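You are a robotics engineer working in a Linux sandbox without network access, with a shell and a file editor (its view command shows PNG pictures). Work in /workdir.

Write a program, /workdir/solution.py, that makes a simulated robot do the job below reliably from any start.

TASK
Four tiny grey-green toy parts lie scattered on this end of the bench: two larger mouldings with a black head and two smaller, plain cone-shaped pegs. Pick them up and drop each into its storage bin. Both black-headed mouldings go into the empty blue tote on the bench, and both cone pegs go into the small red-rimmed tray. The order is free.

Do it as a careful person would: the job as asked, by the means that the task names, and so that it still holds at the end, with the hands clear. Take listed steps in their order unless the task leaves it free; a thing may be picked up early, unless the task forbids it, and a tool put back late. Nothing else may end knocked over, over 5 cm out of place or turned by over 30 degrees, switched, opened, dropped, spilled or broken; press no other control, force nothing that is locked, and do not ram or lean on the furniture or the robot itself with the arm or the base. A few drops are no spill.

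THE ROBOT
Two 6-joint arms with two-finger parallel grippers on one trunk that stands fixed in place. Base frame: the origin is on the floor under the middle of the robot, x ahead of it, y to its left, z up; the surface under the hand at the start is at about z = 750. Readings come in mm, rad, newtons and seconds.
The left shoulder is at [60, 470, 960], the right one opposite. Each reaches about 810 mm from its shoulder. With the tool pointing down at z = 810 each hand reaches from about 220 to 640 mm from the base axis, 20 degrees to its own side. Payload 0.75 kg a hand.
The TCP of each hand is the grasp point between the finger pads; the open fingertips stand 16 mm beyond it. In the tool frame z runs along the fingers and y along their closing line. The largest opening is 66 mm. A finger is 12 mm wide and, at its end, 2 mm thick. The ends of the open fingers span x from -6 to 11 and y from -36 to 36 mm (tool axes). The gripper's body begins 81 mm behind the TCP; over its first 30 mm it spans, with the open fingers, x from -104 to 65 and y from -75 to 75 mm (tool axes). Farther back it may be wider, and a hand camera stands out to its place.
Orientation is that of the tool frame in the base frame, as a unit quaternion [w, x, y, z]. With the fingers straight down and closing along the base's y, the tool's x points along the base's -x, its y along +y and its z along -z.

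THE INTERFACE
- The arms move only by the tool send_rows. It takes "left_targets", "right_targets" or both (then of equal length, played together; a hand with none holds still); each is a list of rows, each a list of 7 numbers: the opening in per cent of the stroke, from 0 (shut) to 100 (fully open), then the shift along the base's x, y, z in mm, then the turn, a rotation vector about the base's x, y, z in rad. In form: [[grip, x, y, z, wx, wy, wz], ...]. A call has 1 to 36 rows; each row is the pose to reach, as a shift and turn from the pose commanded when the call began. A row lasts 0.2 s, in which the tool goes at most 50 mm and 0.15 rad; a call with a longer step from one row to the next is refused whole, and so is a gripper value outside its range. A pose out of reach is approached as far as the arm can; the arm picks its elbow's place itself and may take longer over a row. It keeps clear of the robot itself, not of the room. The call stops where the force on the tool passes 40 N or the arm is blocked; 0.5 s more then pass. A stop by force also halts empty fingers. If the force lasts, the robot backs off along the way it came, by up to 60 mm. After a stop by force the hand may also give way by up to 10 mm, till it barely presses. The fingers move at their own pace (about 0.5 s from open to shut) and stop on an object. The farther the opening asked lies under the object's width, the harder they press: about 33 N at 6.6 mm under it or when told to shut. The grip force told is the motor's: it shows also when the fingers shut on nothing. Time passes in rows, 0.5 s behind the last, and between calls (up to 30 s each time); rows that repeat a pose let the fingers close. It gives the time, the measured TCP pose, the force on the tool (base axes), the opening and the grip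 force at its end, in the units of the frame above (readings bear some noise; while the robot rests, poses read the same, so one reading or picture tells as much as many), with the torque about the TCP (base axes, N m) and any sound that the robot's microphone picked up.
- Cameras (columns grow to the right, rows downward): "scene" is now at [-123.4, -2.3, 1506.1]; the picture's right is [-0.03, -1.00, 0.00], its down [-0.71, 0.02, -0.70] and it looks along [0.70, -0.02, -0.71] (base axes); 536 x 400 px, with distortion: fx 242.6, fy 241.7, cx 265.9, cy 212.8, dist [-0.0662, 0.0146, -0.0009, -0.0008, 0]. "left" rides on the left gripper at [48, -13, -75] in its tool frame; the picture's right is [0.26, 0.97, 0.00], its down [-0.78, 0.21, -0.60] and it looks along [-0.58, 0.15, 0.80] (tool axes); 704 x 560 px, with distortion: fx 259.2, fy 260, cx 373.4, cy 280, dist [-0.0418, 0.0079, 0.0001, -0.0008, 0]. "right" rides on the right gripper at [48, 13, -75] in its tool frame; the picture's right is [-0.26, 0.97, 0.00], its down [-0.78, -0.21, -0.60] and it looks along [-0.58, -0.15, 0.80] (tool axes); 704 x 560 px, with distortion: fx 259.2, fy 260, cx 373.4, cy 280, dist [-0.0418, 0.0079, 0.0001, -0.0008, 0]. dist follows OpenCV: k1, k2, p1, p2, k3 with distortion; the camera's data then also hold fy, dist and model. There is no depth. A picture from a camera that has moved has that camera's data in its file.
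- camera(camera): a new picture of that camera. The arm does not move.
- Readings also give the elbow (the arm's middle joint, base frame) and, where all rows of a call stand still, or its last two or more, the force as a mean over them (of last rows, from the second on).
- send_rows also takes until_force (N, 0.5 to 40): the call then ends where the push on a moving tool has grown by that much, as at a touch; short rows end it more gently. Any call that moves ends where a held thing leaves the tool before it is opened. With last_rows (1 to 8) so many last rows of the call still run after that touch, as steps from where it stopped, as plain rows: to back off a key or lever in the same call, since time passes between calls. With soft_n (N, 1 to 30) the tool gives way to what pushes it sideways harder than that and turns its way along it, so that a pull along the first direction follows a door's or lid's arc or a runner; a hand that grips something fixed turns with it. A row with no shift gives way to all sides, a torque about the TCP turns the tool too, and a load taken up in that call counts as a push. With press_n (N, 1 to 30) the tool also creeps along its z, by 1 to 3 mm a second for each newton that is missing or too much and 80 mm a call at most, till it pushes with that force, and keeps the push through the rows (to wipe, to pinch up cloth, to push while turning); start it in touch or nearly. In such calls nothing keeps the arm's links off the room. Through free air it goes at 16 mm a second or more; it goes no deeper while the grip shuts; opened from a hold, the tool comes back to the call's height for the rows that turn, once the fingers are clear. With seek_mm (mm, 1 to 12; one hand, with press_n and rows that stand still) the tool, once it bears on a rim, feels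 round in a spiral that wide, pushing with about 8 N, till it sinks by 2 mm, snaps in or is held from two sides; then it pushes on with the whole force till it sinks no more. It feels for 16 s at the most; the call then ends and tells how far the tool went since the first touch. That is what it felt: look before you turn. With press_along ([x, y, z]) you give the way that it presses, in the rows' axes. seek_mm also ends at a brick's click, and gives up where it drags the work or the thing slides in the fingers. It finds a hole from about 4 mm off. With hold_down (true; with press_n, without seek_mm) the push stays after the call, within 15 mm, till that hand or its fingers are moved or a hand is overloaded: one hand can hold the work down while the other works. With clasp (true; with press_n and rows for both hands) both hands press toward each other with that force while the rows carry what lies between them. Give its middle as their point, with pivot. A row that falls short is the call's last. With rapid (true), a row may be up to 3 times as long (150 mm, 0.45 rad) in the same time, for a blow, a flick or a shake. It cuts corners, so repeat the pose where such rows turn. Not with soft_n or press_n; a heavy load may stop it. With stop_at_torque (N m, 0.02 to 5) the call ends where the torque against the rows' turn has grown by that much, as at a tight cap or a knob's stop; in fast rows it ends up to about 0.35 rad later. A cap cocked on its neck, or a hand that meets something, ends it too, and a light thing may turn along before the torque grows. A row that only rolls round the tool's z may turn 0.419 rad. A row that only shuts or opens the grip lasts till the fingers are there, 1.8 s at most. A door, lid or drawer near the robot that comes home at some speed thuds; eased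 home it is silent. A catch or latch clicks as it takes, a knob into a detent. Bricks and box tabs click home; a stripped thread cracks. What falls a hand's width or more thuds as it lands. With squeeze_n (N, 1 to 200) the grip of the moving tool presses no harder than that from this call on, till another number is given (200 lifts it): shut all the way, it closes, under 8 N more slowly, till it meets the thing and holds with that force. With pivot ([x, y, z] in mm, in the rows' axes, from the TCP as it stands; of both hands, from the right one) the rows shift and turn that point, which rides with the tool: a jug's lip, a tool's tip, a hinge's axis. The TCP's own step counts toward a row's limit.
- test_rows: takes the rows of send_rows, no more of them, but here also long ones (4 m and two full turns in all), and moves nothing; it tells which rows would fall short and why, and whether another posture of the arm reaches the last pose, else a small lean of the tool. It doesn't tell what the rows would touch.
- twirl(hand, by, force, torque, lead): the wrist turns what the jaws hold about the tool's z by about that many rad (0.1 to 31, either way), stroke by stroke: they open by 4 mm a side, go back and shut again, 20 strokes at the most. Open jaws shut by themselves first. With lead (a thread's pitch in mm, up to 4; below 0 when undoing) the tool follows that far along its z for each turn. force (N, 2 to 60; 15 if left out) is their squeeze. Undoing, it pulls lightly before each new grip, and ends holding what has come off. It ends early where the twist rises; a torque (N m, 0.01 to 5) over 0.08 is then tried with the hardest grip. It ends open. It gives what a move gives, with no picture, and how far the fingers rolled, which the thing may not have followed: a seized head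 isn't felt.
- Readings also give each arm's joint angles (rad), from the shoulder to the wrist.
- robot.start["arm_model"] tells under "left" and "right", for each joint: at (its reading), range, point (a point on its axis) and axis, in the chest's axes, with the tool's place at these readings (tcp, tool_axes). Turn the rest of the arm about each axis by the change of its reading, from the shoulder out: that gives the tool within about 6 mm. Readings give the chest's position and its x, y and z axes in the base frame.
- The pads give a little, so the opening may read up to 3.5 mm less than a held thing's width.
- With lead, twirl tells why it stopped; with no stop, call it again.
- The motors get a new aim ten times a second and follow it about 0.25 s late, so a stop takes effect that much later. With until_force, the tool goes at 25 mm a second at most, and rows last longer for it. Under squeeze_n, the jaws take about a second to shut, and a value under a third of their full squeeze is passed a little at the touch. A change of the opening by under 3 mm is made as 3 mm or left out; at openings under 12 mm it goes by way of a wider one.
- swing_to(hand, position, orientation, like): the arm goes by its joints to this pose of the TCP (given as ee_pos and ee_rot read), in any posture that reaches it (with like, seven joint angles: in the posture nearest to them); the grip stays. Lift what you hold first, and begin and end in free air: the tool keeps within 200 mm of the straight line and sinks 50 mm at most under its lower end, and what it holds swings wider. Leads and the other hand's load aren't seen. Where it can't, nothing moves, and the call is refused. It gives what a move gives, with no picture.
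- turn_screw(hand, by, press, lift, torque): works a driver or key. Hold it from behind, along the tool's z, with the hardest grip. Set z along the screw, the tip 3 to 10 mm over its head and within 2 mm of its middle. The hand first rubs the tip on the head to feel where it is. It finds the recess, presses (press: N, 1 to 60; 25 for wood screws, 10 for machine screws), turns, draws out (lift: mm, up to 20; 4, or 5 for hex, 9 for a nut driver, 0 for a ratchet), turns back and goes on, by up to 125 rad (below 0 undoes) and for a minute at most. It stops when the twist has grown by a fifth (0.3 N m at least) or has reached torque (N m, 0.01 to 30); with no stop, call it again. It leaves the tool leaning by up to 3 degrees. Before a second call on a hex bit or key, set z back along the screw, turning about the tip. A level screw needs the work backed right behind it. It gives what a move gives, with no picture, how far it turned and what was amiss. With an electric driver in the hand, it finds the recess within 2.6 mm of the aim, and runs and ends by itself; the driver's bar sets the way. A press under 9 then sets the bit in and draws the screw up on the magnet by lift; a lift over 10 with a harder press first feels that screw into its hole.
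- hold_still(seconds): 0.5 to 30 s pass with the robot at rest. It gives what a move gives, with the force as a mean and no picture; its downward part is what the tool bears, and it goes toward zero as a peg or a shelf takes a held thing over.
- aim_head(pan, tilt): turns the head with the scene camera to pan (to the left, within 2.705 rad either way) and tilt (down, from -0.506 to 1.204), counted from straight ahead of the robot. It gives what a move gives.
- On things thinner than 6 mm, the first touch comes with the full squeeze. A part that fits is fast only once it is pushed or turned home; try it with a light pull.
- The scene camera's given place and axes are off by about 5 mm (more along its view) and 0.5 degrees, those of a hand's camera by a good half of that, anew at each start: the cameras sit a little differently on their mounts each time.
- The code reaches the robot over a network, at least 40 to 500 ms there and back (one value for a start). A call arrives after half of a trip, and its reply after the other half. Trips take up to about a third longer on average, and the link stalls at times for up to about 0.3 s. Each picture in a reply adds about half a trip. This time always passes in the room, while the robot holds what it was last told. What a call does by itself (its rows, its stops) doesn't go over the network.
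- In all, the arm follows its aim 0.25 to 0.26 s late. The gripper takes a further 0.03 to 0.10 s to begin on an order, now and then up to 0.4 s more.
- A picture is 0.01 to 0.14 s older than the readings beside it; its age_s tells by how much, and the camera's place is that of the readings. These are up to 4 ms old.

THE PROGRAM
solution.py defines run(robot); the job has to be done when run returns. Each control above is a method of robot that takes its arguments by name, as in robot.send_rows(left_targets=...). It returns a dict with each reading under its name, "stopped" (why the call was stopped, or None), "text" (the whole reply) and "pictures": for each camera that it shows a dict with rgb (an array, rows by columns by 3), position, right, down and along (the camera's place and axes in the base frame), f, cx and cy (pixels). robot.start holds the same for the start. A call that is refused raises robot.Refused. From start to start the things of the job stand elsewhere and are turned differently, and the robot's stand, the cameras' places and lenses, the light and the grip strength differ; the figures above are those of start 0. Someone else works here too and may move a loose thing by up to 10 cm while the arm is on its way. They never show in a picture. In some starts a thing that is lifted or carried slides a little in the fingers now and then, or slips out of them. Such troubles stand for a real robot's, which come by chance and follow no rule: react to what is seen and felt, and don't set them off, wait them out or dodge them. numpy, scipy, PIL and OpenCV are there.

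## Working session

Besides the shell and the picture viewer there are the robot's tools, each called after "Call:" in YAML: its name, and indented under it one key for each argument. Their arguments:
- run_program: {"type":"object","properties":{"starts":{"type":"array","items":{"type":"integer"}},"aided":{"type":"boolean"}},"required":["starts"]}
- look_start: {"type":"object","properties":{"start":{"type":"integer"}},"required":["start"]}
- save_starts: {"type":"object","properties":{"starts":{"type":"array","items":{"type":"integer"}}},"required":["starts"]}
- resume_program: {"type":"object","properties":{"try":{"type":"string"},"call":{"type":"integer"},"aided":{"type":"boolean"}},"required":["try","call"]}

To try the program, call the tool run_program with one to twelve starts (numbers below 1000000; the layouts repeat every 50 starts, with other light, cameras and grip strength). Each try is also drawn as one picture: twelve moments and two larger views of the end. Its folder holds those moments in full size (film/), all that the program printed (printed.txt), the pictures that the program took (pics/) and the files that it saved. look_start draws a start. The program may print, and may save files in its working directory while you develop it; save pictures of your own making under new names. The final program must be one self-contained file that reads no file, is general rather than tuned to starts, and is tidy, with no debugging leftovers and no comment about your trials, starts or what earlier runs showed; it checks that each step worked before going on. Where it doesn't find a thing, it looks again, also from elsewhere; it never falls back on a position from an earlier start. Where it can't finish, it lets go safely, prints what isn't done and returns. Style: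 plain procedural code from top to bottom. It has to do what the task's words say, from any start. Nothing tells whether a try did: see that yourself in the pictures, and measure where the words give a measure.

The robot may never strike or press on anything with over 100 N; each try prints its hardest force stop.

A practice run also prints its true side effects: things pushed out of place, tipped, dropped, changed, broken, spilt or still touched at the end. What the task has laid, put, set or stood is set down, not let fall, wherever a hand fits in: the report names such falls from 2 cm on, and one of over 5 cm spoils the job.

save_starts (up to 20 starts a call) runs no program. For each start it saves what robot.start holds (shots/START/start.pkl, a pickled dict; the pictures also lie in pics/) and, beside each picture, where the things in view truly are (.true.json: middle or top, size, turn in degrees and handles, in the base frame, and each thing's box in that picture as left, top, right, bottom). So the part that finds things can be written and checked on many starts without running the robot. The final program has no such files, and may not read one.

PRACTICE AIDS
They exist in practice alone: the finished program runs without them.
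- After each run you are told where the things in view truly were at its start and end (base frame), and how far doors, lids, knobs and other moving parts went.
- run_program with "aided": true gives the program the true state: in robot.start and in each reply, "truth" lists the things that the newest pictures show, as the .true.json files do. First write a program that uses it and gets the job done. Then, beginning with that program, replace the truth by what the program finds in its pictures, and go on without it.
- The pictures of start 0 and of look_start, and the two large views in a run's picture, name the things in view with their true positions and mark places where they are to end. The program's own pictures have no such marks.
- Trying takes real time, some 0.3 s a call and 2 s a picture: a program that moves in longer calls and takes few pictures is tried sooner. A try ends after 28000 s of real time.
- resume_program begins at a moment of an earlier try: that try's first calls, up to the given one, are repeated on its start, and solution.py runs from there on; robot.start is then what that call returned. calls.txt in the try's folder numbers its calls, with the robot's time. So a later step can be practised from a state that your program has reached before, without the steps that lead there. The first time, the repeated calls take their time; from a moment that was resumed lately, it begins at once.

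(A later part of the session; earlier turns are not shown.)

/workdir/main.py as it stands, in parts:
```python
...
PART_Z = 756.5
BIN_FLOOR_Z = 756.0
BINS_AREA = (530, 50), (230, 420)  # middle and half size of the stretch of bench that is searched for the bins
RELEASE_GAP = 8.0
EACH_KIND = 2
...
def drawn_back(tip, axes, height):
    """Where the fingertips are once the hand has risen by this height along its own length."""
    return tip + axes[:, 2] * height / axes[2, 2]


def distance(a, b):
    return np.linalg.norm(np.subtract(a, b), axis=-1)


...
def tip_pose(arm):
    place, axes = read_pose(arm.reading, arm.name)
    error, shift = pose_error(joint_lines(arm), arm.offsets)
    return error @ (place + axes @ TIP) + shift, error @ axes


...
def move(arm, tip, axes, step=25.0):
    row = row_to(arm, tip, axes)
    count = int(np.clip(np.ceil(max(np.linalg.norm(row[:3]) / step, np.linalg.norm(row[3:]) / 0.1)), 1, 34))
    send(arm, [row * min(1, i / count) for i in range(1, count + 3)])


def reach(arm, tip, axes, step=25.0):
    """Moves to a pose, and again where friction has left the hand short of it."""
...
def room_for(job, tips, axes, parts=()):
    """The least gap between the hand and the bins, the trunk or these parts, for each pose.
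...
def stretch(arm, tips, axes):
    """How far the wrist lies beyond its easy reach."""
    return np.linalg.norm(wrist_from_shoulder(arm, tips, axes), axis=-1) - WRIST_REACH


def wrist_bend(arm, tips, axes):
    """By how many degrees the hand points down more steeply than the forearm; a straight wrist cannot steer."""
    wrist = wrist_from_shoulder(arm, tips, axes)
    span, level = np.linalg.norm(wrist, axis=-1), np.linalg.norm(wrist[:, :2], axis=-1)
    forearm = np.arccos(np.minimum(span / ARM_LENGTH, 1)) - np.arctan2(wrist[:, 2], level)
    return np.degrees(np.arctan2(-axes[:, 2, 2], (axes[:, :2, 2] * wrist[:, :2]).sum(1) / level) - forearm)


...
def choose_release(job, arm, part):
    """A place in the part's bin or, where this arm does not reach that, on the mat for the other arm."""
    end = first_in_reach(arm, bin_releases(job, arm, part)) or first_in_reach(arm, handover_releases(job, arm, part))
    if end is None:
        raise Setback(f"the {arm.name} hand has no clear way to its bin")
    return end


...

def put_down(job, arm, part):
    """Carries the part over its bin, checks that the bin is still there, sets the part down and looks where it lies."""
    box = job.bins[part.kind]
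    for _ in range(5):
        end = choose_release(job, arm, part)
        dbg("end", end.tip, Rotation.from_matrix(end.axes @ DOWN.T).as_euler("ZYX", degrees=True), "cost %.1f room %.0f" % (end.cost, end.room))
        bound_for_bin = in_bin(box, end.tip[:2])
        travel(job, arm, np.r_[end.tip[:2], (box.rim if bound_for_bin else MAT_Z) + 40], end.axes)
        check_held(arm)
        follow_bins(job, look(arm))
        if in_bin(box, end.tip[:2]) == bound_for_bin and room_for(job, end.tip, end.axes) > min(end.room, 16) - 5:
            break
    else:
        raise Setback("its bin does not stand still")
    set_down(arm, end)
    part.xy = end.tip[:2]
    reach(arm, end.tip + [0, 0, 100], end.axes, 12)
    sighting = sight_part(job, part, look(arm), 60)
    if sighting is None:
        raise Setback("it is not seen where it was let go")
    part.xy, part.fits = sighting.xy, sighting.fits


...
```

```bash
cd /workdir; ls runs | tail -30; cat slips.py; python3 slips.py runs/031* 2>&1 | tail -70
```

```text
029_start137
029_start54
029_start56
029_start66
029_start72
029_start82
030_start107
030_start129
030_start135
030_start137
030_start54
030_start56
030_start66
030_start67
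030_start70
030_start72
030_start76
030_start82
031_start100
031_start51
031_start52
031_start53
031_start55
031_start58
031_start59
031_start60
031_start62
031_start64
031_start65
031_start68
import pickle,sys,numpy as np
from scipy.spatial.transform import Rotation
np.set_printoptions(precision=1,suppress=True,linewidth=220)
for run in sys.argv[1:]:
    L=pickle.load(open(run+'/log.pkl','rb'))
    tr=open(run+'/trace.txt').read().split('\n')
    shuts=[(int(l.split()[0]),l) for l in tr if ' shut ' in l]
    for i,l in shuts:
        name='left' if 'left_targets' in L[i][1] else 'right'
        def st(j):
            r=L[j][2]; p=np.array(r[name+'_ee_pos']); w,x,y,z=r[name+'_ee_rot']; A=Rotation.from_quat([x,y,z,w]).as_matrix(); p=p+A@[3.5,0,15.5]
            ps=[t for t in r.get('truth',[]) if 'peg' in t['name'] or 'mould' in t['name']]
            if not ps: return p,None
            return p,min(ps,key=lambda t:np.linalg.norm(t['centre']-p))
        p,t=st(i); out=[]
        if t is None or 'peg' not in t['name']: continue
        for j in range(i,len(L)):
            n,k,r=L[j]
            if n!='send_rows': continue
            if k[name+'_targets'][-1][0]>35: out.append('OPEN z%.0f'%st(j)[1]['centre'][2]); break
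            p,t=st(j); out.append('[%.0f t%d w%.1f f%.1f]'%(t['centre'][2],t['tilt'],r[name+'_grip_width'],r[name+'_finger_force'])+(' LOST tipz %.0f at %s'%(p[2],t['centre']) if r['stopped'] else ''))
            if r['stopped']: break
        print(run[9:],i,l.split('twist')[1],' '.join(out))
start100 57  8 [755 t82 w13.1 f2.5] [766 t82 w13.1 f1.9] [810 t83 w13.1 f2.1] [757 t80 w12.0 f0.1] LOST tipz 822 at [519.0, 240.0, 757.0]
start100 100  8 [756 t77 w13.1 f2.6] [764 t76 w13.1 f2.9] [814 t76 w13.1 f2.2] [821 t91 w13.1 f2.6] [816 t88 w13.1 f1.7] [789 t88 w13.1 f2.4] [771 t87 w13.1 f2.1] [762 t88 w13.1 f1.5] OPEN z758
start51 55  8 [755 t82 w13.0 f3.3] [765 t82 w13.0 f3.5] [810 t82 w13.0 f2.7] [832 t86 w13.0 f3.4] [757 t81 w11.7 f0.0] LOST tipz 820 at [507.0, 297.0, 757.0]
start51 99  8 [755 t82 w13.0 f3.6] [763 t80 w13.0 f2.4] [813 t80 w13.0 f2.8] [756 t78 w12.0 f0.1] LOST tipz 830 at [377.0, 187.0, 756.0]
start51 256  80 [756 t77 w7.8 f18.6] [758 t75 w7.8 f18.7] [813 t75 w7.8 f19.3] [755 t82 w7.8 f0.2] LOST tipz 836 at [360.0, 204.0, 755.0]
start51 318  10 [755 t82 w11.4 f0.0] [755 t82 w11.4 f0.0] OPEN z755
start51 362  6 [755 t83 w13.0 f2.9] [760 t81 w13.0 f3.0] [816 t81 w13.0 f2.8] [839 t91 w13.0 f2.8] [823 t89 w13.0 f3.1] [758 t82 w12.0 f0.1] LOST tipz 786 at [494.0, 154.0, 758.0]
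start52 54  8 [755 t82 w12.0 f0.1] [755 t82 w12.0 f0.1] OPEN z755
start52 93  10 [757 t71 w13.7 f1.8] [771 t72 w13.7 f1.8] [811 t73 w13.7 f1.9] [824 t90 w13.1 f2.5] [819 t93 w13.1 f3.3] [792 t93 w13.1 f2.9] [771 t93 w13.1 f3.2] [767 t93 w13.1 f3.0] OPEN z757
start52 146  6 [755 t82 w9.9 f0.2] [755 t82 w11.2 f0.1] OPEN z755
start52 188  8 [756 t77 w13.5 f4.4] [762 t76 w13.5 f4.1] [815 t75 w13.5 f4.7] [826 t98 w13.1 f3.5] [816 t97 w13.1 f3.1] [790 t97 w13.1 f3.5] [770 t97 w13.1 f2.7] [763 t97 w13.1 f2.8] OPEN z758
start53 56  8 [755 t82 w11.2 f0.0] [755 t82 w11.2 f0.1] OPEN z755
start53 92  10 [755 t82 w11.0 f0.0] [755 t82 w11.0 f0.1] OPEN z755
start53 124  8 [758 t70 w13.1 f4.2] [769 t70 w13.1 f3.7] [814 t70 w13.1 f3.9] [826 t77 w13.1 f3.5] [823 t78 w13.1 f3.7] [788 t78 w13.1 f3.4] [771 t78 w13.1 f4.5] [765 t78 w13.1 f4.2] OPEN z758
start53 173  8 [755 t82 w11.4 f0.1] [755 t82 w11.4 f0.0] OPEN z755
start53 212  8 [755 t82 w10.7 f0.0] [755 t82 w10.7 f0.1] OPEN z755
start53 254  8 [755 t82 w13.0 f4.0] [760 t78 w13.0 f4.0] [811 t78 w13.0 f4.6] [758 t82 w11.5 f0.1] LOST tipz 827 at [493.0, 223.0, 758.0]
start53 402  8 [757 t68 w13.3 f4.4] [769 t68 w13.3 f4.2] [813 t69 w13.3 f4.3] [824 t72 w13.3 f3.9] [821 t73 w13.3 f3.7] [786 t74 w13.3 f4.6] [769 t74 w13.3 f4.2] [766 t74 w13.3 f4.1] OPEN z758
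start55 53  8 [755 t81 w13.7 f3.6] [769 t82 w13.7 f3.2] [813 t82 w13.7 f4.3] [821 t85 w13.7 f4.2] [791 t85 w13.7 f3.5] [771 t86 w13.7 f3.4] [766 t86 w13.7 f3.8] OPEN z758
start55 100  10 [757 t72 w13.3 f4.5] [766 t71 w13.3 f3.8] [816 t71 w13.3 f4.7] [826 t81 w13.3 f4.2] [792 t78 w13.3 f4.2] [772 t78 w13.3 f4.1] [765 t78 w13.3 f4.4] OPEN z757
start58 56  8 [755 t82 w13.2 f2.1] [767 t84 w13.2 f2.1] [809 t84 w13.2 f2.4] [825 t88 w13.2 f1.6] [816 t89 w13.2 f2.3] [792 t89 w13.2 f1.9] [769 t89 w13.2 f1.5] [763 t89 w13.2 f2.3] OPEN z758
start58 107  6 [755 t82 w13.0 f2.8] [762 t80 w13.0 f3.6] [812 t80 w13.0 f2.8] [828 t91 w13.0 f2.9] [812 t89 w13.0 f2.7] [793 t88 w13.0 f2.4] [769 t88 w13.0 f3.7] [762 t88 w13.0 f2.9] OPEN z758
start59 52  10 [757 t73 w13.7 f2.5] [771 t74 w13.7 f2.8] [813 t74 w13.7 f2.5] [821 t79 w13.7 f2.6] [790 t80 w13.7 f3.2] [771 t80 w13.7 f3.4] [764 t80 w13.7 f3.1] OPEN z758
start59 99  10 [758 t71 w13.3 f2.2] [768 t70 w13.3 f2.1] [814 t70 w13.3 f1.8] [827 t79 w13.3 f2.2] [819 t78 w13.3 f1.8] [790 t78 w13.3 f2.5] [771 t78 w13.3 f2.5] [766 t78 w13.3 f1.5] OPEN z758
start60 53  8 [755 t82 w12.9 f3.6] [764 t83 w12.9 f3.7] [813 t83 w12.9 f3.7] [814 t88 w12.9 f4.3] [815 t88 w12.9 f3.7] [789 t88 w12.9 f3.7] [770 t88 w12.9 f3.6] [762 t88 w12.9 f4.5] OPEN z758
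start60 107  8 [758 t66 w13.3 f3.8] [764 t65 w13.3 f3.1] [814 t65 w13.3 f3.2] [823 t77 w13.3 f4.0] [819 t74 w13.3 f3.9] [792 t73 w13.3 f3.1] [770 t73 w13.3 f3.2] [765 t73 w13.3 f3.8] OPEN z758
start62 53  8 [755 t81 w13.0 f3.4] [764 t82 w13.0 f3.6] [813 t82 w13.0 f3.8] [828 t87 w13.0 f4.0] [817 t88 w13.0 f3.7] [787 t88 w13.0 f3.6] [769 t88 w13.0 f3.3] [763 t88 w13.0 f3.5] OPEN z757
start62 99  6 [755 t81 w13.0 f4.0] [761 t80 w13.0 f3.8] [813 t80 w13.0 f3.1] [835 t90 w13.0 f3.6] [808 t89 w13.0 f3.6] [799 t87 w13.0 f3.8] [766 t88 w13.0 f3.5] [763 t88 w13.0 f3.4] OPEN z758
start64 55  10 [755 t82 w10.6 f0.0] [755 t82 w11.2 f0.0] OPEN z755
start64 86  10 [759 t61 w13.7 f1.2] [771 t62 w13.7 f1.7] [815 t62 w13.7 f1.3] [758 t83 w11.5 f0.1] LOST tipz 825 at [485.0, 199.0, 758.0]
start64 123  6 [755 t83 w13.1 f2.0] [764 t82 w13.1 f2.6] [811 t82 w13.1 f2.2] [758 t83 w11.4 f0.0] LOST tipz 825 at [485.0, 199.0, 758.0]
start64 286  6 [755 t83 w13.0 f2.8] [761 t82 w13.0 f3.5] [813 t82 w13.0 f3.0] [758 t83 w11.8 f0.0] LOST tipz 828 at [485.0, 199.0, 758.0]
start64 355  10 [759 t58 w13.4 f1.8] [772 t58 w13.4 f1.9] [816 t58 w13.4 f2.2] [831 t64 w13.4 f1.8] [821 t64 w13.4 f2.2] [795 t64 w13.4 f1.2] [773 t64 w13.4 f1.7] [766 t64 w13.4 f1.7] OPEN z758
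start65 55  6 [755 t82 w12.2 f0.1] [755 t82 w12.2 f0.0] OPEN z755
start65 93  8 [755 t83 w13.1 f2.3] [760 t168 w12.2 f0.1] LOST tipz 765 at [294.0, 253.0, 760.0]
start65 132  8 [757 t93 w13.1 f2.8] [763 t91 w13.1 f3.0] [814 t91 w13.1 f2.6] [832 t91 w13.1 f3.6] [820 t89 w13.1 f3.0] [787 t88 w13.1 f2.8] [770 t88 w13.1 f3.1] [761 t88 w13.1 f2.7] OPEN z758
start65 297  10 [755 t82 w12.0 f0.1] [755 t82 w12.0 f0.0] OPEN z755
start65 335  8 [760 t180 w12.2 f0.0] [760 t180 w12.2 f0.2] OPEN z760
start65 368  4 [760 t180 w14.5 f1.0] [760 t180 w10.8 f1.1] [760 t178 w5.1 f2.7] [772 t170 w5.1 f3.1] [819 t170 w5.1 f2.7] [832 t171 w5.1 f3.4] [824 t171 w5.1 f2.9] [799 t171 w5.1 f2.6] [777 t171 w5.1 f3.3] [773 t171 w5.1 f3.2] OPEN z758
start68 54  8 [756 t84 w13.1 f3.2] [766 t84 w13.1 f3.7] [809 t85 w13.1 f3.2] [823 t90 w13.1 f4.0] [816 t90 w13.1 f4.2] [788 t90 w13.1 f3.5] [769 t89 w13.1 f3.3] [762 t90 w13.1 f3.6] OPEN z758
start68 101  8 [759 t64 w13.1 f3.8] [765 t63 w13.1 f4.9] [813 t63 w13.1 f4.3] [828 t74 w13.1 f4.7] [823 t71 w13.1 f4.7] [786 t71 w13.1 f4.4] [769 t72 w13.1 f4.6] [765 t71 w13.1 f4.8] OPEN z758
```

```bash
cd /workdir; for s in 51 64 53 100; do echo == $s; grep -E "FETCH|!!|PART peg|stopped|end " runs/031_start$s/trace.txt | cut -c1-150; done
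```

```text
== 51
 22 PART peg [315.  170.8] -2 lead -0.10 
 22 PART peg [299.8 244.8] 66 lead -0.10 
 22    arm left grip 0.1 end 3.8
 23 FETCH peg [299.8 244.8] left
 57 end [490.2 193.2 756. ] [-14.   0.   0.] cost 3.8 room 20
 60    [stopped: stopped in row 3 (left hand): the held thing left the tool; the commanded pose is now the measured one]
 61 !! Putting a peg away: stopped in row 3 (left hand): the held thing left the tool; the commanded pose is now the measured one
 61    arm left grip 0.3 end 0.4
 61 FETCH peg [315.  170.8] left
101 end [489.9 192.5 756. ] [-14.1   0.    0. ] cost 3.8 room 20
103    [stopped: stopped in row 4 (left hand): the held thing left the tool; the commanded pose is now the measured one]
104 !! Putting a peg away: stopped in row 4 (left hand): the held thing left the tool; the commanded pose is now the measured one
104    arm left grip 3.4 end 22.2
104    arm right grip 1.5 end 7.0
108 FETCH moulding [375.8 -18.8] right
137 end [573.4 -90.7 756. ] [  4. -32.  -0.] cost 6.8 room 18
149    arm left grip 6.4 end 21.8
149    arm right grip 1.2 end 6.7
149 FETCH moulding [ 364.2 -117. ] right
181 end [ 546.6 -154.7  756. ] [ 3.9 -8.  -0. ] cost 6.5 room 20
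217 PART peg [498.8 283. ] 78 lead -0.18 stored
217 PART peg [366.2 175.4] 328 lead -0.12 
217    arm left grip 0.2 end 3.8
218 FETCH peg [366.2 175.4] left
258 end [489.7 206.9 756. ] [-14.3   0.    0. ] cost 3.8 room 20
260    [stopped: stopped in row 6 (left hand): the held thing left the tool; the commanded pose is now the measured one]
261 !! Putting a peg away: stopped in row 6 (left hand): the held thing left the tool; the commanded pose is now the measured one
285 PART peg [499.4 280.2] 318 lead -0.17 stored
285 PART peg [348. 193.] 150 lead -0.07 
285    arm left grip 0.2 end 3.8
286 FETCH peg [348. 193.] left
364 end [488.4 190.1 756. ] [-14.4   0.    0. ] cost 3.8 room 20
370    [stopped: stopped in row 6 (left hand): the held thing left the tool; the commanded pose is now the measured one]
371 !! Putting a peg away: stopped in row 6 (left hand): the held thing left the tool; the commanded pose is now the measured one
399 PART peg [481.7 139.3] 254 lead -0.19 stored
399 PART peg [497.1 283.5] 76 lead -0.18 stored
400 !! Done: 2 of 2 mouldings seen in the tote.
400 !! Done: 2 of 2 pegs seen in the tray.
== 64
 22 PART peg [305.5 257. ] 72 lead -0.10 
 22 PART peg [321.8 181.8] 2 lead -0.09 
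 22    arm left grip 0.0 end 3.8
 24 FETCH peg [305.5 257. ] left
 88 end [497.7 202.3 756. ] [-12.7   0.    0. ] cost 3.8 room 20
 90    [stopped: stopped in row 11 (left hand): the held thing left the tool; the commanded pose is now the measured one]
 91 !! Putting a peg away: stopped in row 11 (left hand): the held thing left the tool; the commanded pose is now the measured one
 91    arm left grip 0.2 end 0.7
 91 FETCH peg [321.8 181.8] left
125 end [499.7 202.3 756. ] [-12.6   0.    0. ] cost 3.8 room 20
127    [stopped: stopped in row 7 (left hand): the held thing left the tool; the commanded pose is now the measured one]
128 !! Putting a peg away: stopped in row 7 (left hand): the held thing left the tool; the commanded pose is now the measured one
128    arm left grip 0.4 end 22.5
128    arm right grip 1.4 end 7.0
132 FETCH moulding [335.4  69.1] right
161 end [ 546.3 -154.3  756. ] [ 3.9 -8.  -0. ] cost 6.7 room 19
173    arm left grip 3.0 end 22.0
173    arm right grip 0.6 end 6.9
173 FETCH moulding [ 360.3 -100.1] right
208 end [572. -95. 756.] [  3.9 -32.    0. ] cost 7.3 room 16
247 PART peg [481.6 202.8] 238 lead -0.15 stored
247 PART peg [290.2 131.5] 314 lead -0.11 
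247    arm left grip 0.1 end 4.3
249 FETCH peg [290.2 131.5] left
288 end [498.3 254.9 756. ] [-12.4   0.    0. ] cost 4.3 room 20
290    [stopped: stopped in row 10 (left hand): the held thing left the tool; the commanded pose is now the measured one]
291 !! Putting a peg away: stopped in row 10 (left hand): the held thing left the tool; the commanded pose is now the measured one
318 PART peg [480.6 203.3] 236 lead -0.16 stored
318 PART peg [356.  229.9] 214 lead -0.07 
318    arm left grip 0.2 end 4.3
320 FETCH peg [356.  229.9] left
357 end [495.7 258.6 756. ] [-12.1   0.    0. ] cost 4.3 room 20
398 PART peg [498.9 254.4] 156 lead -0.20 stored
398 PART peg [480.5 203.5] 236 lead -0.15 stored
400 !! Done: 2 of 2 mouldings seen in the tote.
400 !! Done: 2 of 2 pegs seen in the tray.
== 53
 21 PART peg [324.1 179.7] -2 lead -0.09 
 21 PART peg [307.9 253.9] 68 lead -0.08 
 21    arm left grip 0.1 end 3.8
 23 FETCH peg [307.9 253.9] left
126 end [497.7 219.9 756. ] [-12.6   0.    0. ] cost 3.8 room 20
138    arm left grip 0.3 end 3.8
138 FETCH peg [324.1 179.7] left
256 end [494.3 169.2 756. ] [5.5 0.  0. ] cost 4.4 room 20
258    [stopped: stopped in row 4 (left hand): the held thing left the tool; the commanded pose is now the measured one]
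259 !! Putting a peg away: stopped in row 4 (left hand): the held thing left the tool; the commanded pose is now the measured one
259    arm left grip 0.2 end 22.1
259    arm right grip 0.2 end 7.0
263 FETCH moulding [283.2   8.1] right
292 end [ 504.3 -146.6  764. ] [4.4 0.  0. ] cost 7.2 room 20
304    arm left grip 1.7 end 20.6
304    arm right grip 0.1 end 7.6
304 FETCH moulding [299.4 -57.6] right
333 end [566.9 -83.4 756. ] [  5. -32.   0.] cost 7.7 room 15
371 PART peg [495.  219.3] 278 lead -0.17 stored
371 PART peg [279.3 234.1] 118 lead -0.10 
371    arm left grip 0.1 end 4.5
373 FETCH peg [279.3 234.1] left
404 end [489.2 168.9 756. ] [5.2 0.  0. ] cost 4.4 room 20
441 PART peg [494.4 219.4] 278 lead -0.17 stored
441 PART peg [499.9 190.1] 156 lead -0.13 stored
443 !! Done: 2 of 2 mouldings seen in the tote.
443 !! Done: 2 of 2 pegs seen in the tray.
== 100
 21 PART peg [310.7 262.9] 76 lead -0.09 
 21 PART peg [328.3 189.7] 4 lead -0.09 
 21    arm left grip 0.0 end 3.8
 23 FETCH peg [310.7 262.9] left
 59 end [500.5 213.3 756. ] [-11.4   0.    0. ] cost 3.8 room 20
 61    [stopped: stopped in row 10 (left hand): the held thing left the tool; the commanded pose is now the measured one]
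 62 !! Putting a peg away: stopped in row 10 (left hand): the held thing left the tool; the commanded pose is now the measured one
 62    arm left grip 0.2 end 0.8
 62 FETCH peg [328.3 189.7] left
102 end [504.2 234.8 756. ] [-10.7   0.    0. ] cost 3.8 room 20
114    arm left grip 2.1 end 22.1
114    arm right grip 47.3 end 8.2
114 FETCH moulding [423.2 114. ] left
144 end [516.1   6.  792. ] [-66.1 -24.    0. ] cost 21.9 room 12
158 !! Putting a moulding away: it is not seen where it was let go
158    arm left grip 2.9 end 23.0
158    arm right grip 1.4 end 8.2
160 FETCH moulding [ 387.5 -113.3] right
186 end [575.1 -83.9 756. ] [  4.4 -32.   -0. ] cost 7.2 room 17
225 PART peg [521.4 255.4] 316 lead -0.18 stored
225 PART peg [504.9 240.5] 82 lead -0.16 stored
227 !! Done: 2 of 2 mouldings seen in the tote.
227 !! Done: 2 of 2 pegs seen in the tray.
```

```bash
cd /workdir; cp main.py main_v17.py; python3 - <<'E'
s=open('main.py').read()
old='''def put_down(job, arm, part):
    """Carries the part over its bin, checks that the bin is still there, sets the part down and looks where it lies."""
    box = job.bins[part.kind]
    for _ in range(5):
        end = choose_release(job, arm, part)
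'''
new='''def carry_low(job, arm, part, goal):
    """Takes the part toward the goal just above the bench while the way is clear, so that it cannot fall far."""
    here, now = tip_pose(arm)
    start = drawn_back(here, now, CARRY_Z - here[2])
    tips, axes = np.linspace(start, np.r_[goal, CARRY_Z], 40), np.array([now] * 40)
    roomy = room_for(job, tips, axes, [p for p in job.parts if p is not part]) > 25
    way = tips[np.logical_and.accumulate(roomy & (stretch(arm, tips, axes) < -10) & (wrist_bend(arm, tips, axes) > 12))]
    if len(way) and distance(way[-1], start) > 30:
        reach(arm, start, now, 6)
        move(arm, way[-1], now, 15)
        dbg("low", start, way[-1], tip_pose(arm)[0])


def put_down(job, arm, part):
    """Carries the part over its bin, checks that the bin is still there, sets the part down and looks where it lies."""
    box = job.bins[part.kind]
    carry_low(job, arm, part, choose_release(job, arm, part).tip[:2])
    for _ in range(5):
        end = choose_release(job, arm, part)
'''
assert old in s
s=s.replace(old,new)
s=s.replace("BIN_FLOOR_Z = 756.0\n","BIN_FLOOR_Z = 756.0\nCARRY_Z = 777.0\n")
open('main.py','w').write(s)
E
cat main.py rec.py > solution.py; python3 -c "import solution"; cat brief.py
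```

```text
import sys,re
for run in sys.argv[1:]:
    print('==',run); line=''; last=''
    for l in open(run+'/trace.txt'):
        w=l.split(); 
        if len(w)<2: continue
        k=w[1]
        if k=='blob':
            m=re.findall(r'[mps] (-?\d\.\d\d)',l); last=max(m) if (last=='' or w[0]!=lastn) else max(last,max(m)); lastn=w[0]
        elif k=='FETCH':
            if line: print(line)
            line='%s %s %s'%(w[0],w[2][0],w[-1][0].upper())
        elif k=='grip':
            e=re.findall(r'\[([^\]]*)\]',l); p=e[0].split(); a=e[1].split(); line+=' | (%.0f,%.0f) y%.0f l%.0f'%(float(p[0]),float(p[1]),float(a[0]),-float(a[1]))
        elif k=='between': line+=' b%s(%s) %s,%s z%s'%(w[2][0],last,w[3],w[4],w[6])
        elif k=='shut': line+=' shut %s/%s'%(w[2],w[4])
        elif k=='eased': line+=' e'+w[2]
        elif k=='risen': line+=' r'+w[2]
        elif k=='end': line+=' END'
        elif k=='release': e=re.findall(r'\[([^\]]*)\]',l)[0].split(); line+=' rel z%.0f w%s'%(float(e[2]),w[-2])
        elif k=='PART':
            if 'PART'+w[0] not in line:
                if line: print(line)
                line='PART'+w[0]
            e=re.findall(r'\[([^\]]*)\]',l)[0].split(); line+=' %s(%.0f,%.0f)%s%s'%(w[2][0],float(e[0]),float(e[1]),w[w.index('lead')+1],'*' if 'stored' in l else '')
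        elif k=='!!' and 'Done' not in l: line+=' !!'+' '.join(w[2:])[:70]
        elif 'sound' in l.lower() or 'Traceback' in l or 'Error' in l: line+=' '+l.strip()[:90]
    print(line)
```

Call:
run_program:
  starts: [51,53,59,64,100,71,74,75,77,78,80,81]
  aided: true

```text
start 51: the program ran to its end; ended at 442 s after 294 calls; force stops 0; side effects: none; picture: runs/032_start51/film.png
truly, at the start (base frame, mm): black-headed moulding middle [374.0, -16.0, 757.0], turned -77.0 degrees; empty blue tote middle [526.0, -79.0, 786.0], turned -90.0 degrees; black-headed moulding middle [362.0, -115.0, 757.0], turned -104.0 degrees; cone peg middle [323.0, 180.0, 755.0], turned -90.0 degrees; small red tray middle [501.0, 212.0, 763.0], turned -90.0 degrees; cone peg middle [308.0, 254.0, 755.0], turned -20.0 degrees; red stop button of the right fume booth middle [458.0, 548.0, 985.0], slid to -0.0 (shut 0.0, open 4.0); green start button of the right fume booth middle [458.0, 554.0, 898.0], slid to -0.0 (shut 0.0, open 4.0); fan speed knob of the right fume booth middle [455.0, 548.0, 820.0], turned to 0.0 degrees (shut 0.0, open 120.0)
truly, at the end (base frame, mm): black-headed moulding middle [567.0, -95.0, 759.0], turned -83.0 degrees; empty blue tote middle [526.0, -79.0, 786.0], turned -90.0 degrees; cone peg middle [495.0, 193.0, 758.0], turned -2.0 degrees; small red tray middle [501.0, 212.0, 763.0], turned -90.0 degrees; cone peg middle [500.0, 232.0, 758.0], turned -24.0 degrees; steel paint mask with 4 windows middle [425.0, 710.0, 759.0], turned -90.0 degrees
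truly, parts that move: red stop button of the right fume booth slides from 0 (shut) to 4 (open) mm: -0 at the start, -0 to -0 on the way, -0 at the end; green start button of the right fume booth slides from 0 (shut) to 4 (open) mm: -0 at the start, -0 to -0 on the way, -0 at the end; fan speed knob of the right fume booth turns from 0 (shut) to 120 (open) degrees: 0 at the start, 0 to 0 on the way, 0 at the end
Done: 2 of 2 mouldings seen in the tote.
Done: 2 of 2 pegs seen in the tray.

start 53: the program ran to its end; ended at 348 s after 259 calls; force stops 0; side effects: none; picture: runs/032_start53/film.png
truly, at the start (base frame, mm): black-headed moulding middle [286.0, 5.0, 757.0], turned -150.0 degrees; empty blue tote middle [526.0, -79.0, 786.0], turned -90.0 degrees; black-headed moulding middle [302.0, -62.0, 757.0], turned 174.0 degrees; cone peg middle [323.0, 180.0, 755.0], turned -90.0 degrees; small red tray middle [501.0, 213.0, 763.0], turned -90.0 degrees; cone peg middle [308.0, 254.0, 755.0], turned -20.0 degrees; red stop button of the right fume booth middle [458.0, 548.0, 985.0], slid to -0.0 (shut 0.0, open 4.0)
truly, at the end (base frame, mm): empty blue tote middle [526.0, -79.0, 786.0], turned -90.0 degrees; black-headed moulding middle [575.0, -95.0, 758.0], turned -179.0 degrees; cone peg middle [497.0, 184.0, 758.0], turned 12.0 degrees; small red tray middle [501.0, 213.0, 763.0], turned -90.0 degrees; cone peg middle [487.0, 227.0, 758.0], turned 4.0 degrees; steel paint mask with 4 windows middle [425.0, 710.0, 759.0], turned -90.0 degrees
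truly, parts that move: red stop button of the right fume booth slides from 0 (shut) to 4 (open) mm: -0 at the start, -0 to -0 on the way, -0 at the end; green start button of the right fume booth slides from 0 (shut) to 4 (open) mm: -0 at the start, -0 to -0 on the way, -0 at the end; fan speed knob of the right fume booth turns from 0 (shut) to 120 (open) degrees: 0 at the start, 0 to 0 on the way, 0 at the end
Done: 2 of 2 mouldings seen in the tote.
Done: 2 of 2 pegs seen in the tray.

start 59: the program ran to its end; ended at 365 s after 290 calls; force stops 0; side effects: none; picture: runs/032_start59/film.png
truly, at the start (base frame, mm): black-headed moulding middle [263.0, 76.0, 757.0], turned -79.0 degrees; empty blue tote middle [476.0, -29.0, 786.0], turned -90.0 degrees; black-headed moulding middle [252.0, -84.0, 757.0], turned 87.0 degrees; cone peg middle [273.0, 230.0, 755.0], turned -90.0 degrees; small red tray middle [451.0, 262.0, 763.0], turned -90.0 degrees; cone peg middle [258.0, 304.0, 755.0], turned -20.0 degrees; red stop button of the right fume booth middle [408.0, 598.0, 985.0], slid to -0.0 (shut 0.0, open 4.0); green start button of the right fume booth middle [408.0, 604.0, 898.0], slid to -0.0 (shut 0.0, open 4.0); fan speed knob of the right fume booth middle [405.0, 598.0, 820.0], turned to 0.0 degrees (shut 0.0, open 120.0)
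truly, at the end (base frame, mm): black-headed moulding middle [454.0, 37.0, 760.0], turned -87.0 degrees; empty blue tote middle [476.0, -29.0, 786.0], turned -90.0 degrees; cone peg middle [458.0, 275.0, 758.0], turned -23.0 degrees; small red tray middle [451.0, 262.0, 763.0], turned -90.0 degrees; cone peg middle [480.0, 321.0, 757.0], turned 123.0 degrees; green start button of the right fume booth middle [408.0, 604.0, 898.0], slid to -0.0 (shut 0.0, open 4.0); fan speed knob of the right fume booth middle [405.0, 598.0, 820.0], turned to 0.0 degrees (shut 0.0, open 120.0)
truly, parts that move: red stop button of the right fume booth slides from 0 (shut) to 4 (open) mm: -0 at the start, -0 to -0 on the way, -0 at the end; green start button of the right fume booth slides from 0 (shut) to 4 (open) mm: -0 at the start, -0 to -0 on the way, -0 at the end; fan speed knob of the right fume booth turns from 0 (shut) to 120 (open) degrees: 0 at the start, 0 to 0 on the way, 0 at the end
Done: 2 of 2 mouldings seen in the tote.
Done: 2 of 2 pegs seen in the tray.

start 64: the program ran to its end; ended at 479 s after 379 calls; force stops 0; side effects: none; picture: runs/032_start64/film.png
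truly, at the start (base frame, mm): black-headed moulding middle [330.0, 75.0, 757.0], turned -123.0 degrees; empty blue tote middle [526.0, -79.0, 786.0], turned -90.0 degrees; black-headed moulding middle [358.0, -94.0, 757.0], turned -140.0 degrees; cone peg middle [323.0, 180.0, 755.0], turned -90.0 degrees; small red tray middle [501.0, 212.0, 763.0], turned -90.0 degrees; cone peg middle [308.0, 254.0, 755.0], turned -20.0 degrees; red stop button of the right fume booth middle [458.0, 548.0, 985.0], slid to -0.0 (shut 0.0, open 4.0); green start button of the right fume booth middle [458.0, 554.0, 898.0], slid to -0.0 (shut 0.0, open 4.0); fan speed knob of the right fume booth middle [455.0, 548.0, 820.0], turned to 0.0 degrees (shut 0.0, open 120.0)
truly, at the end (base frame, mm): empty blue tote middle [526.0, -79.0, 786.0], turned -90.0 degrees; black-headed moulding middle [578.0, -84.0, 758.0], turned 179.0 degrees; cone peg middle [497.0, 180.0, 758.0], turned -164.0 degrees; small red tray middle [501.0, 212.0, 763.0], turned -90.0 degrees; cone peg middle [503.0, 225.0, 758.0], turned -13.0 degrees; red stop button of the right fume booth middle [458.0, 548.0, 985.0], slid to -0.0 (shut 0.0, open 4.0)
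truly, parts that move: red stop button of the right fume booth slides from 0 (shut) to 4 (open) mm: -0 at the start, -0 to -0 on the way, -0 at the end; green start button of the right fume booth slides from 0 (shut) to 4 (open) mm: -0 at the start, -0 to -0 on the way, -0 at the end; fan speed knob of the right fume booth turns from 0 (shut) to 120 (open) degrees: 0 at the start, 0 to 0 on the way, 0 at the end
Putting a peg away: stopped in row 4 (left hand): the held thing left the tool; the commanded pose is now the measured one
Done: 2 of 2 mouldings seen in the tote.
Done: 2 of 2 pegs seen in the tray.

start 100: the program ran to its end; ended at 405 s after 256 calls; force stops 0; side effects: none; picture: runs/032_start100/film.png
truly, at the start (base frame, mm): black-headed moulding middle [416.0, 101.0, 757.0], turned -11.0 degrees; empty blue tote middle [526.0, -79.0, 786.0], turned -90.0 degrees; black-headed moulding middle [385.0, -114.0, 757.0], turned -48.0 degrees; cone peg middle [323.0, 180.0, 755.0], turned -90.0 degrees; small red tray middle [501.0, 213.0, 763.0], turned -90.0 degrees; cone peg middle [308.0, 254.0, 755.0], turned -20.0 degrees; red stop button of the right fume booth middle [458.0, 548.0, 985.0], slid to -0.0 (shut 0.0, open 4.0); green start button of the right fume booth middle [458.0, 554.0, 898.0], slid to -0.0 (shut 0.0, open 4.0); fan speed knob of the right fume booth middle [455.0, 548.0, 820.0], turned to 0.0 degrees (shut 0.0, open 120.0)
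truly, at the end (base frame, mm): black-headed moulding middle [510.0, -3.0, 760.0], turned -101.0 degrees; empty blue tote middle [526.0, -79.0, 786.0], turned -90.0 degrees; black-headed moulding middle [569.0, -80.0, 759.0], turned -2.0 degrees; cone peg middle [502.0, 266.0, 758.0], turned -13.0 degrees; small red tray middle [501.0, 213.0, 763.0], turned -90.0 degrees; cone peg middle [495.0, 211.0, 758.0], turned -28.0 degrees
truly, parts that move: red stop button of the right fume booth slides from 0 (shut) to 4 (open) mm: -0 at the start, -0 to -0 on the way, -0 at the end; green start button of the right fume booth slides from 0 (shut) to 4 (open) mm: -0 at the start, -0 to -0 on the way, -0 at the end; fan speed knob of the right fume booth turns from 0 (shut) to 120 (open) degrees: 0 at the start, 0 to 0 on the way, 0 at the end
Done: 2 of 2 mouldings seen in the tote.
Done: 2 of 2 pegs seen in the tray.

start 71: the program ran to its end; ended at 418 s after 304 calls; force stops 0; side effects: none; picture: runs/032_start71/film.png
truly, at the start (base frame, mm): black-headed moulding middle [352.0, 31.0, 757.0], turned 31.0 degrees; empty blue tote middle [526.0, -79.0, 786.0], turned -90.0 degrees; black-headed moulding middle [267.0, -133.0, 757.0], turned 120.0 degrees; cone peg middle [323.0, 180.0, 755.0], turned -90.0 degrees; small red tray middle [501.0, 212.0, 763.0], turned -90.0 degrees; cone peg middle [308.0, 254.0, 755.0], turned -20.0 degrees; red stop button of the right fume booth middle [458.0, 548.0, 985.0], slid to -0.0 (shut 0.0, open 4.0); green start button of the right fume booth middle [458.0, 554.0, 898.0], slid to -0.0 (shut 0.0, open 4.0); fan speed knob of the right fume booth middle [455.0, 548.0, 820.0], turned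 to 0.0 degrees (shut 0.0, open 120.0)
truly, at the end (base frame, mm): black-headed moulding middle [574.0, -94.0, 758.0], turned -2.0 degrees; empty blue tote middle [526.0, -79.0, 786.0], turned -90.0 degrees; cone peg middle [496.0, 157.0, 758.0], turned 6.0 degrees; small red tray middle [501.0, 212.0, 763.0], turned -90.0 degrees; cone peg middle [498.0, 218.0, 758.0], turned -13.0 degrees; fan speed knob of the right fume booth middle [455.0, 548.0, 820.0], turned to 0.0 degrees (shut 0.0, open 120.0); steel paint mask with 4 windows middle [425.0, 710.0, 759.0], turned -90.0 degrees
truly, parts that move: red stop button of the right fume booth slides from 0 (shut) to 4 (open) mm: -0 at the start, -0 to -0 on the way, -0 at the end; green start button of the right fume booth slides from 0 (shut) to 4 (open) mm: -0 at the start, -0 to -0 on the way, -0 at the end; fan speed knob of the right fume booth turns from 0 (shut) to 120 (open) degrees: 0 at the start, 0 to 0 on the way, 0 at the end
Done: 2 of 2 mouldings seen in the tote.
Done: 2 of 2 pegs seen in the tray.

start 74: the program ran to its end; ended at 531 s after 447 calls; force stops 0; side effects: none; picture: runs/032_start74/film.png
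truly, at the start (base frame, mm): black-headed moulding middle [312.0, 45.0, 757.0], turned 69.0 degrees; empty blue tote middle [476.0, -29.0, 786.0], turned -90.0 degrees; black-headed moulding middle [241.0, 13.0, 757.0], turned 145.0 degrees; cone peg middle [273.0, 230.0, 755.0], turned -90.0 degrees; small red tray middle [451.0, 262.0, 763.0], turned -90.0 degrees; cone peg middle [258.0, 304.0, 755.0], turned -20.0 degrees; red stop button of the right fume booth middle [408.0, 598.0, 985.0], slid to -0.0 (shut 0.0, open 4.0); green start button of the right fume booth middle [408.0, 604.0, 898.0], slid to -0.0 (shut 0.0, open 4.0); fan speed knob of the right fume booth middle [405.0, 598.0, 820.0], turned to 0.0 degrees (shut 0.0, open 120.0)
truly, at the end (base frame, mm): empty blue tote middle [476.0, -29.0, 786.0], turned -90.0 degrees; cone peg middle [457.0, 224.0, 757.0], turned -8.0 degrees; small red tray middle [451.0, 262.0, 763.0], turned -90.0 degrees; cone peg middle [445.0, 263.0, 758.0], turned -10.0 degrees; green start button of the right fume booth middle [408.0, 604.0, 898.0], slid to -0.0 (shut 0.0, open 4.0); fan speed knob of the right fume booth middle [405.0, 598.0, 820.0], turned to 0.0 degrees (shut 0.0, open 120.0)
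truly, parts that move: red stop button of the right fume booth slides from 0 (shut) to 4 (open) mm: -0 at the start, -0 to -0 on the way, -0 at the end; green start button of the right fume booth slides from 0 (shut) to 4 (open) mm: -0 at the start, -0 to -0 on the way, -0 at the end; fan speed knob of the right fume booth turns from 0 (shut) to 120 (open) degrees: 0 at the start, 0 to 0 on the way, 0 at the end
Putting a moulding away: stopped in row 3 (right hand): the held thing left the tool; the commanded pose is now the measured one
Putting a moulding away: stopped in row 3 (right hand): the held thing left the tool; the commanded pose is now the measured one
Done: 2 of 2 mouldings seen in the tote.
Done: 2 of 2 pegs seen in the tray.

start 75: the program ran to its end; ended at 339 s after 309 calls; force stops 0; side effects: none; picture: runs/032_start75/film.png
truly, at the start (base frame, mm): black-headed moulding middle [241.0, -2.0, 757.0], turned 12.0 degrees; empty blue tote middle [476.0, -79.0, 786.0], turned -90.0 degrees; black-headed moulding middle [240.0, -132.0, 757.0], turned 26.0 degrees; cone peg middle [273.0, 180.0, 755.0], turned -90.0 degrees; small red tray middle [451.0, 212.0, 763.0], turned -90.0 degrees; cone peg middle [258.0, 254.0, 755.0], turned -20.0 degrees; red stop button of the right fume booth middle [408.0, 548.0, 985.0], slid to -0.0 (shut 0.0, open 4.0); green start button of the right fume booth middle [408.0, 554.0, 898.0], slid to -0.0 (shut 0.0, open 4.0); fan speed knob of the right fume booth middle [405.0, 548.0, 820.0], turned to 0.0 degrees (shut 0.0, open 120.0)
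truly, at the end (base frame, mm): empty blue tote middle [476.0, -79.0, 786.0], turned -90.0 degrees; cone peg middle [474.0, 192.0, 757.0], turned -146.0 degrees; small red tray middle [451.0, 212.0, 763.0], turned -90.0 degrees; cone peg middle [451.0, 239.0, 758.0], turned -14.0 degrees; red stop button of the right fume booth middle [408.0, 548.0, 985.0], slid to -0.0 (shut 0.0, open 4.0); fan speed knob of the right fume booth middle [405.0, 548.0, 820.0], turned to 0.0 degrees (shut 0.0, open 120.0); steel paint mask with 4 windows middle [375.0, 710.0, 759.0], turned -90.0 degrees
truly, parts that move: red stop button of the right fume booth slides from 0 (shut) to 4 (open) mm: -0 at the start, -0 to -0 on the way, -0 at the end; green start button of the right fume booth slides from 0 (shut) to 4 (open) mm: -0 at the start, -0 to -0 on the way, -0 at the end; fan speed knob of the right fume booth turns from 0 (shut) to 120 (open) degrees: 0 at the start, 0 to 0 on the way, 0 at the end
Putting a peg away: stopped in row 9 (left hand): the held thing left the tool; the commanded pose is now the measured one
Done: 2 of 2 mouldings seen in the tote.
Done: 2 of 2 pegs seen in the tray.

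start 77: the program ran to its end; ended at 475 s after 345 calls; force stops 0; side effects: none; picture: runs/032_start77/film.png
truly, at the start (base frame, mm): black-headed moulding middle [260.0, 86.0, 757.0], turned -4.0 degrees; empty blue tote middle [526.0, -79.0, 786.0], turned -90.0 degrees; black-headed moulding middle [269.0, -39.0, 757.0], turned -74.0 degrees; cone peg middle [323.0, 180.0, 755.0], turned -90.0 degrees; small red tray middle [501.0, 212.0, 763.0], turned -90.0 degrees; cone peg middle [308.0, 254.0, 755.0], turned -20.0 degrees; red stop button of the right fume booth middle [458.0, 548.0, 985.0], slid to -0.0 (shut 0.0, open 4.0); green start button of the right fume booth middle [458.0, 554.0, 898.0], slid to -0.0 (shut 0.0, open 4.0); fan speed knob of the right fume booth middle [455.0, 548.0, 820.0], turned to 0.0 degrees (shut 0.0, open 120.0)
truly, at the end (base frame, mm): empty blue tote middle [526.0, -79.0, 786.0], turned -90.0 degrees; black-headed moulding middle [522.0, -93.0, 759.0], turned -98.0 degrees; cone peg middle [502.0, 230.0, 758.0], turned 45.0 degrees; small red tray middle [501.0, 212.0, 763.0], turned -90.0 degrees; cone peg middle [532.0, 194.0, 757.0], turned -115.0 degrees; steel paint mask with 4 windows middle [425.0, 710.0, 759.0], turned -90.0 degrees
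truly, parts that move: red stop button of the right fume booth slides from 0 (shut) to 4 (open) mm: -0 at the start, -0 to -0 on the way, -0 at the end; green start button of the right fume booth slides from 0 (shut) to 4 (open) mm: -0 at the start, -0 to -0 on the way, -0 at the end; fan speed knob of the right fume booth turns from 0 (shut) to 120 (open) degrees: 0 at the start, 0 to 0 on the way, 0 at the end
Putting a peg away: stopped in row 6 (left hand): the held thing left the tool; the commanded pose is now the measured one
Putting a peg away: stopped in row 10 (left hand): the held thing left the tool; the commanded pose is now the measured one
Done: 2 of 2 mouldings seen in the tote.
Done: 2 of 2 pegs seen in the tray.

start 78: the program ran to its end; ended at 371 s after 274 calls; force stops 0; side effects: none; picture: runs/032_start78/film.png
truly, at the start (base frame, mm): black-headed moulding middle [400.0, 2.0, 757.0], turned -24.0 degrees; empty blue tote middle [576.0, -129.0, 786.0], turned -90.0 degrees; black-headed moulding middle [343.0, -171.0, 757.0], turned 9.0 degrees; cone peg middle [373.0, 130.0, 755.0], turned -90.0 degrees; small red tray middle [551.0, 163.0, 763.0], turned -90.0 degrees; cone peg middle [358.0, 204.0, 755.0], turned -20.0 degrees; green start button of the right fume booth middle [508.0, 504.0, 898.0], slid to -0.0 (shut 0.0, open 4.0); fan speed knob of the right fume booth middle [505.0, 498.0, 820.0], turned to 0.0 degrees (shut 0.0, open 120.0)
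truly, at the end (base frame, mm): empty blue tote middle [576.0, -129.0, 786.0], turned -90.0 degrees; cone peg middle [566.0, 142.0, 757.0], turned 91.0 degrees; small red tray middle [551.0, 163.0, 763.0], turned -90.0 degrees; cone peg middle [586.0, 219.0, 756.0], turned 11.0 degrees; fan speed knob of the right fume booth middle [505.0, 498.0, 820.0], turned to 0.0 degrees (shut 0.0, open 120.0); steel paint mask with 4 windows middle [475.0, 660.0, 759.0], turned -90.0 degrees
truly, parts that move: green start button of the right fume booth slides from 0 (shut) to 4 (open) mm: -0 at the start, -0 to -0 on the way, -0 at the end; fan speed knob of the right fume booth turns from 0 (shut) to 120 (open) degrees: 0 at the start, 0 to 0 on the way, 0 at the end; red stop button of the right fume booth slides from 0 (shut) to 4 (open) mm: -0 at the start, -0 to -0 on the way, -0 at the end
Putting a peg away: it is not seen where it was let go
Done: 2 of 2 mouldings seen in the tote.
Done: 2 of 2 pegs seen in the tray.

start 80: the program ran to its end; ended at 352 s after 268 calls; force stops 0; side effects: none; picture: runs/032_start80/film.png
truly, at the start (base frame, mm): black-headed moulding middle [274.0, -21.0, 757.0], turned 35.0 degrees; empty blue tote middle [526.0, -29.0, 786.0], turned -90.0 degrees; black-headed moulding middle [370.0, -31.0, 757.0], turned 162.0 degrees; cone peg middle [323.0, 230.0, 755.0], turned -90.0 degrees; small red tray middle [501.0, 262.0, 763.0], turned -90.0 degrees; cone peg middle [308.0, 304.0, 755.0], turned -20.0 degrees; red stop button of the right fume booth middle [458.0, 598.0, 985.0], slid to -0.0 (shut 0.0, open 4.0); green start button of the right fume booth middle [458.0, 604.0, 898.0], slid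 to -0.0 (shut 0.0, open 4.0); fan speed knob of the right fume booth middle [455.0, 598.0, 820.0], turned to 0.0 degrees (shut 0.0, open 120.0)
truly, at the end (base frame, mm): empty blue tote middle [526.0, -29.0, 786.0], turned -90.0 degrees; cone peg middle [497.0, 246.0, 758.0], turned -6.0 degrees; small red tray middle [501.0, 262.0, 763.0], turned -90.0 degrees; cone peg middle [488.0, 297.0, 758.0], turned 164.0 degrees; fan speed knob of the right fume booth middle [455.0, 598.0, 820.0], turned to 0.0 degrees (shut 0.0, open 120.0)
truly, parts that move: red stop button of the right fume booth slides from 0 (shut) to 4 (open) mm: -0 at the start, -0 to -0 on the way, -0 at the end; green start button of the right fume booth slides from 0 (shut) to 4 (open) mm: -0 at the start, -0 to -0 on the way, -0 at the end; fan speed knob of the right fume booth turns from 0 (shut) to 120 (open) degrees: 0 at the start, 0 to 0 on the way, 0 at the end
Done: 2 of 2 mouldings seen in the tote.
Done: 2 of 2 pegs seen in the tray.

start 81: the program ran to its end; ended at 355 s after 265 calls; force stops 0; side effects: none; picture: runs/032_start81/film.png
truly, at the start (base frame, mm): black-headed moulding middle [355.0, 14.0, 757.0], turned 27.0 degrees; empty blue tote middle [526.0, -79.0, 786.0], turned -90.0 degrees; black-headed moulding middle [382.0, -41.0, 757.0], turned 165.0 degrees; cone peg middle [323.0, 180.0, 755.0], turned -90.0 degrees; small red tray middle [501.0, 212.0, 763.0], turned -90.0 degrees; cone peg middle [308.0, 254.0, 755.0], turned -20.0 degrees; red stop button of the right fume booth middle [458.0, 548.0, 985.0], slid to -0.0 (shut 0.0, open 4.0); green start button of the right fume booth middle [458.0, 554.0, 898.0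], slid to -0.0 (shut 0.0, open 4.0); fan speed knob of the right fume booth middle [455.0, 548.0, 820.0], turned to 0.0 degrees (shut 0.0, open 120.0)
truly, at the end (base frame, mm): empty blue tote middle [526.0, -79.0, 786.0], turned -90.0 degrees; black-headed moulding middle [571.0, -92.0, 758.0], turned 176.0 degrees; cone peg middle [507.0, 181.0, 757.0], turned 5.0 degrees; small red tray middle [501.0, 212.0, 763.0], turned -90.0 degrees; cone peg middle [500.0, 219.0, 758.0], turned -8.0 degrees; steel paint mask with 4 windows middle [425.0, 710.0, 759.0], turned -90.0 degrees
truly, parts that move: red stop button of the right fume booth slides from 0 (shut) to 4 (open) mm: -0 at the start, -0 to -0 on the way, -0 at the end; green start button of the right fume booth slides from 0 (shut) to 4 (open) mm: -0 at the start, -0 to -0 on the way, -0 at the end; fan speed knob of the right fume booth turns from 0 (shut) to 120 (open) degrees: 0 at the start, 0 to 0 on the way, 0 at the end
Done: 2 of 2 mouldings seen in the tote.
Done: 2 of 2 pegs seen in the tray.
```

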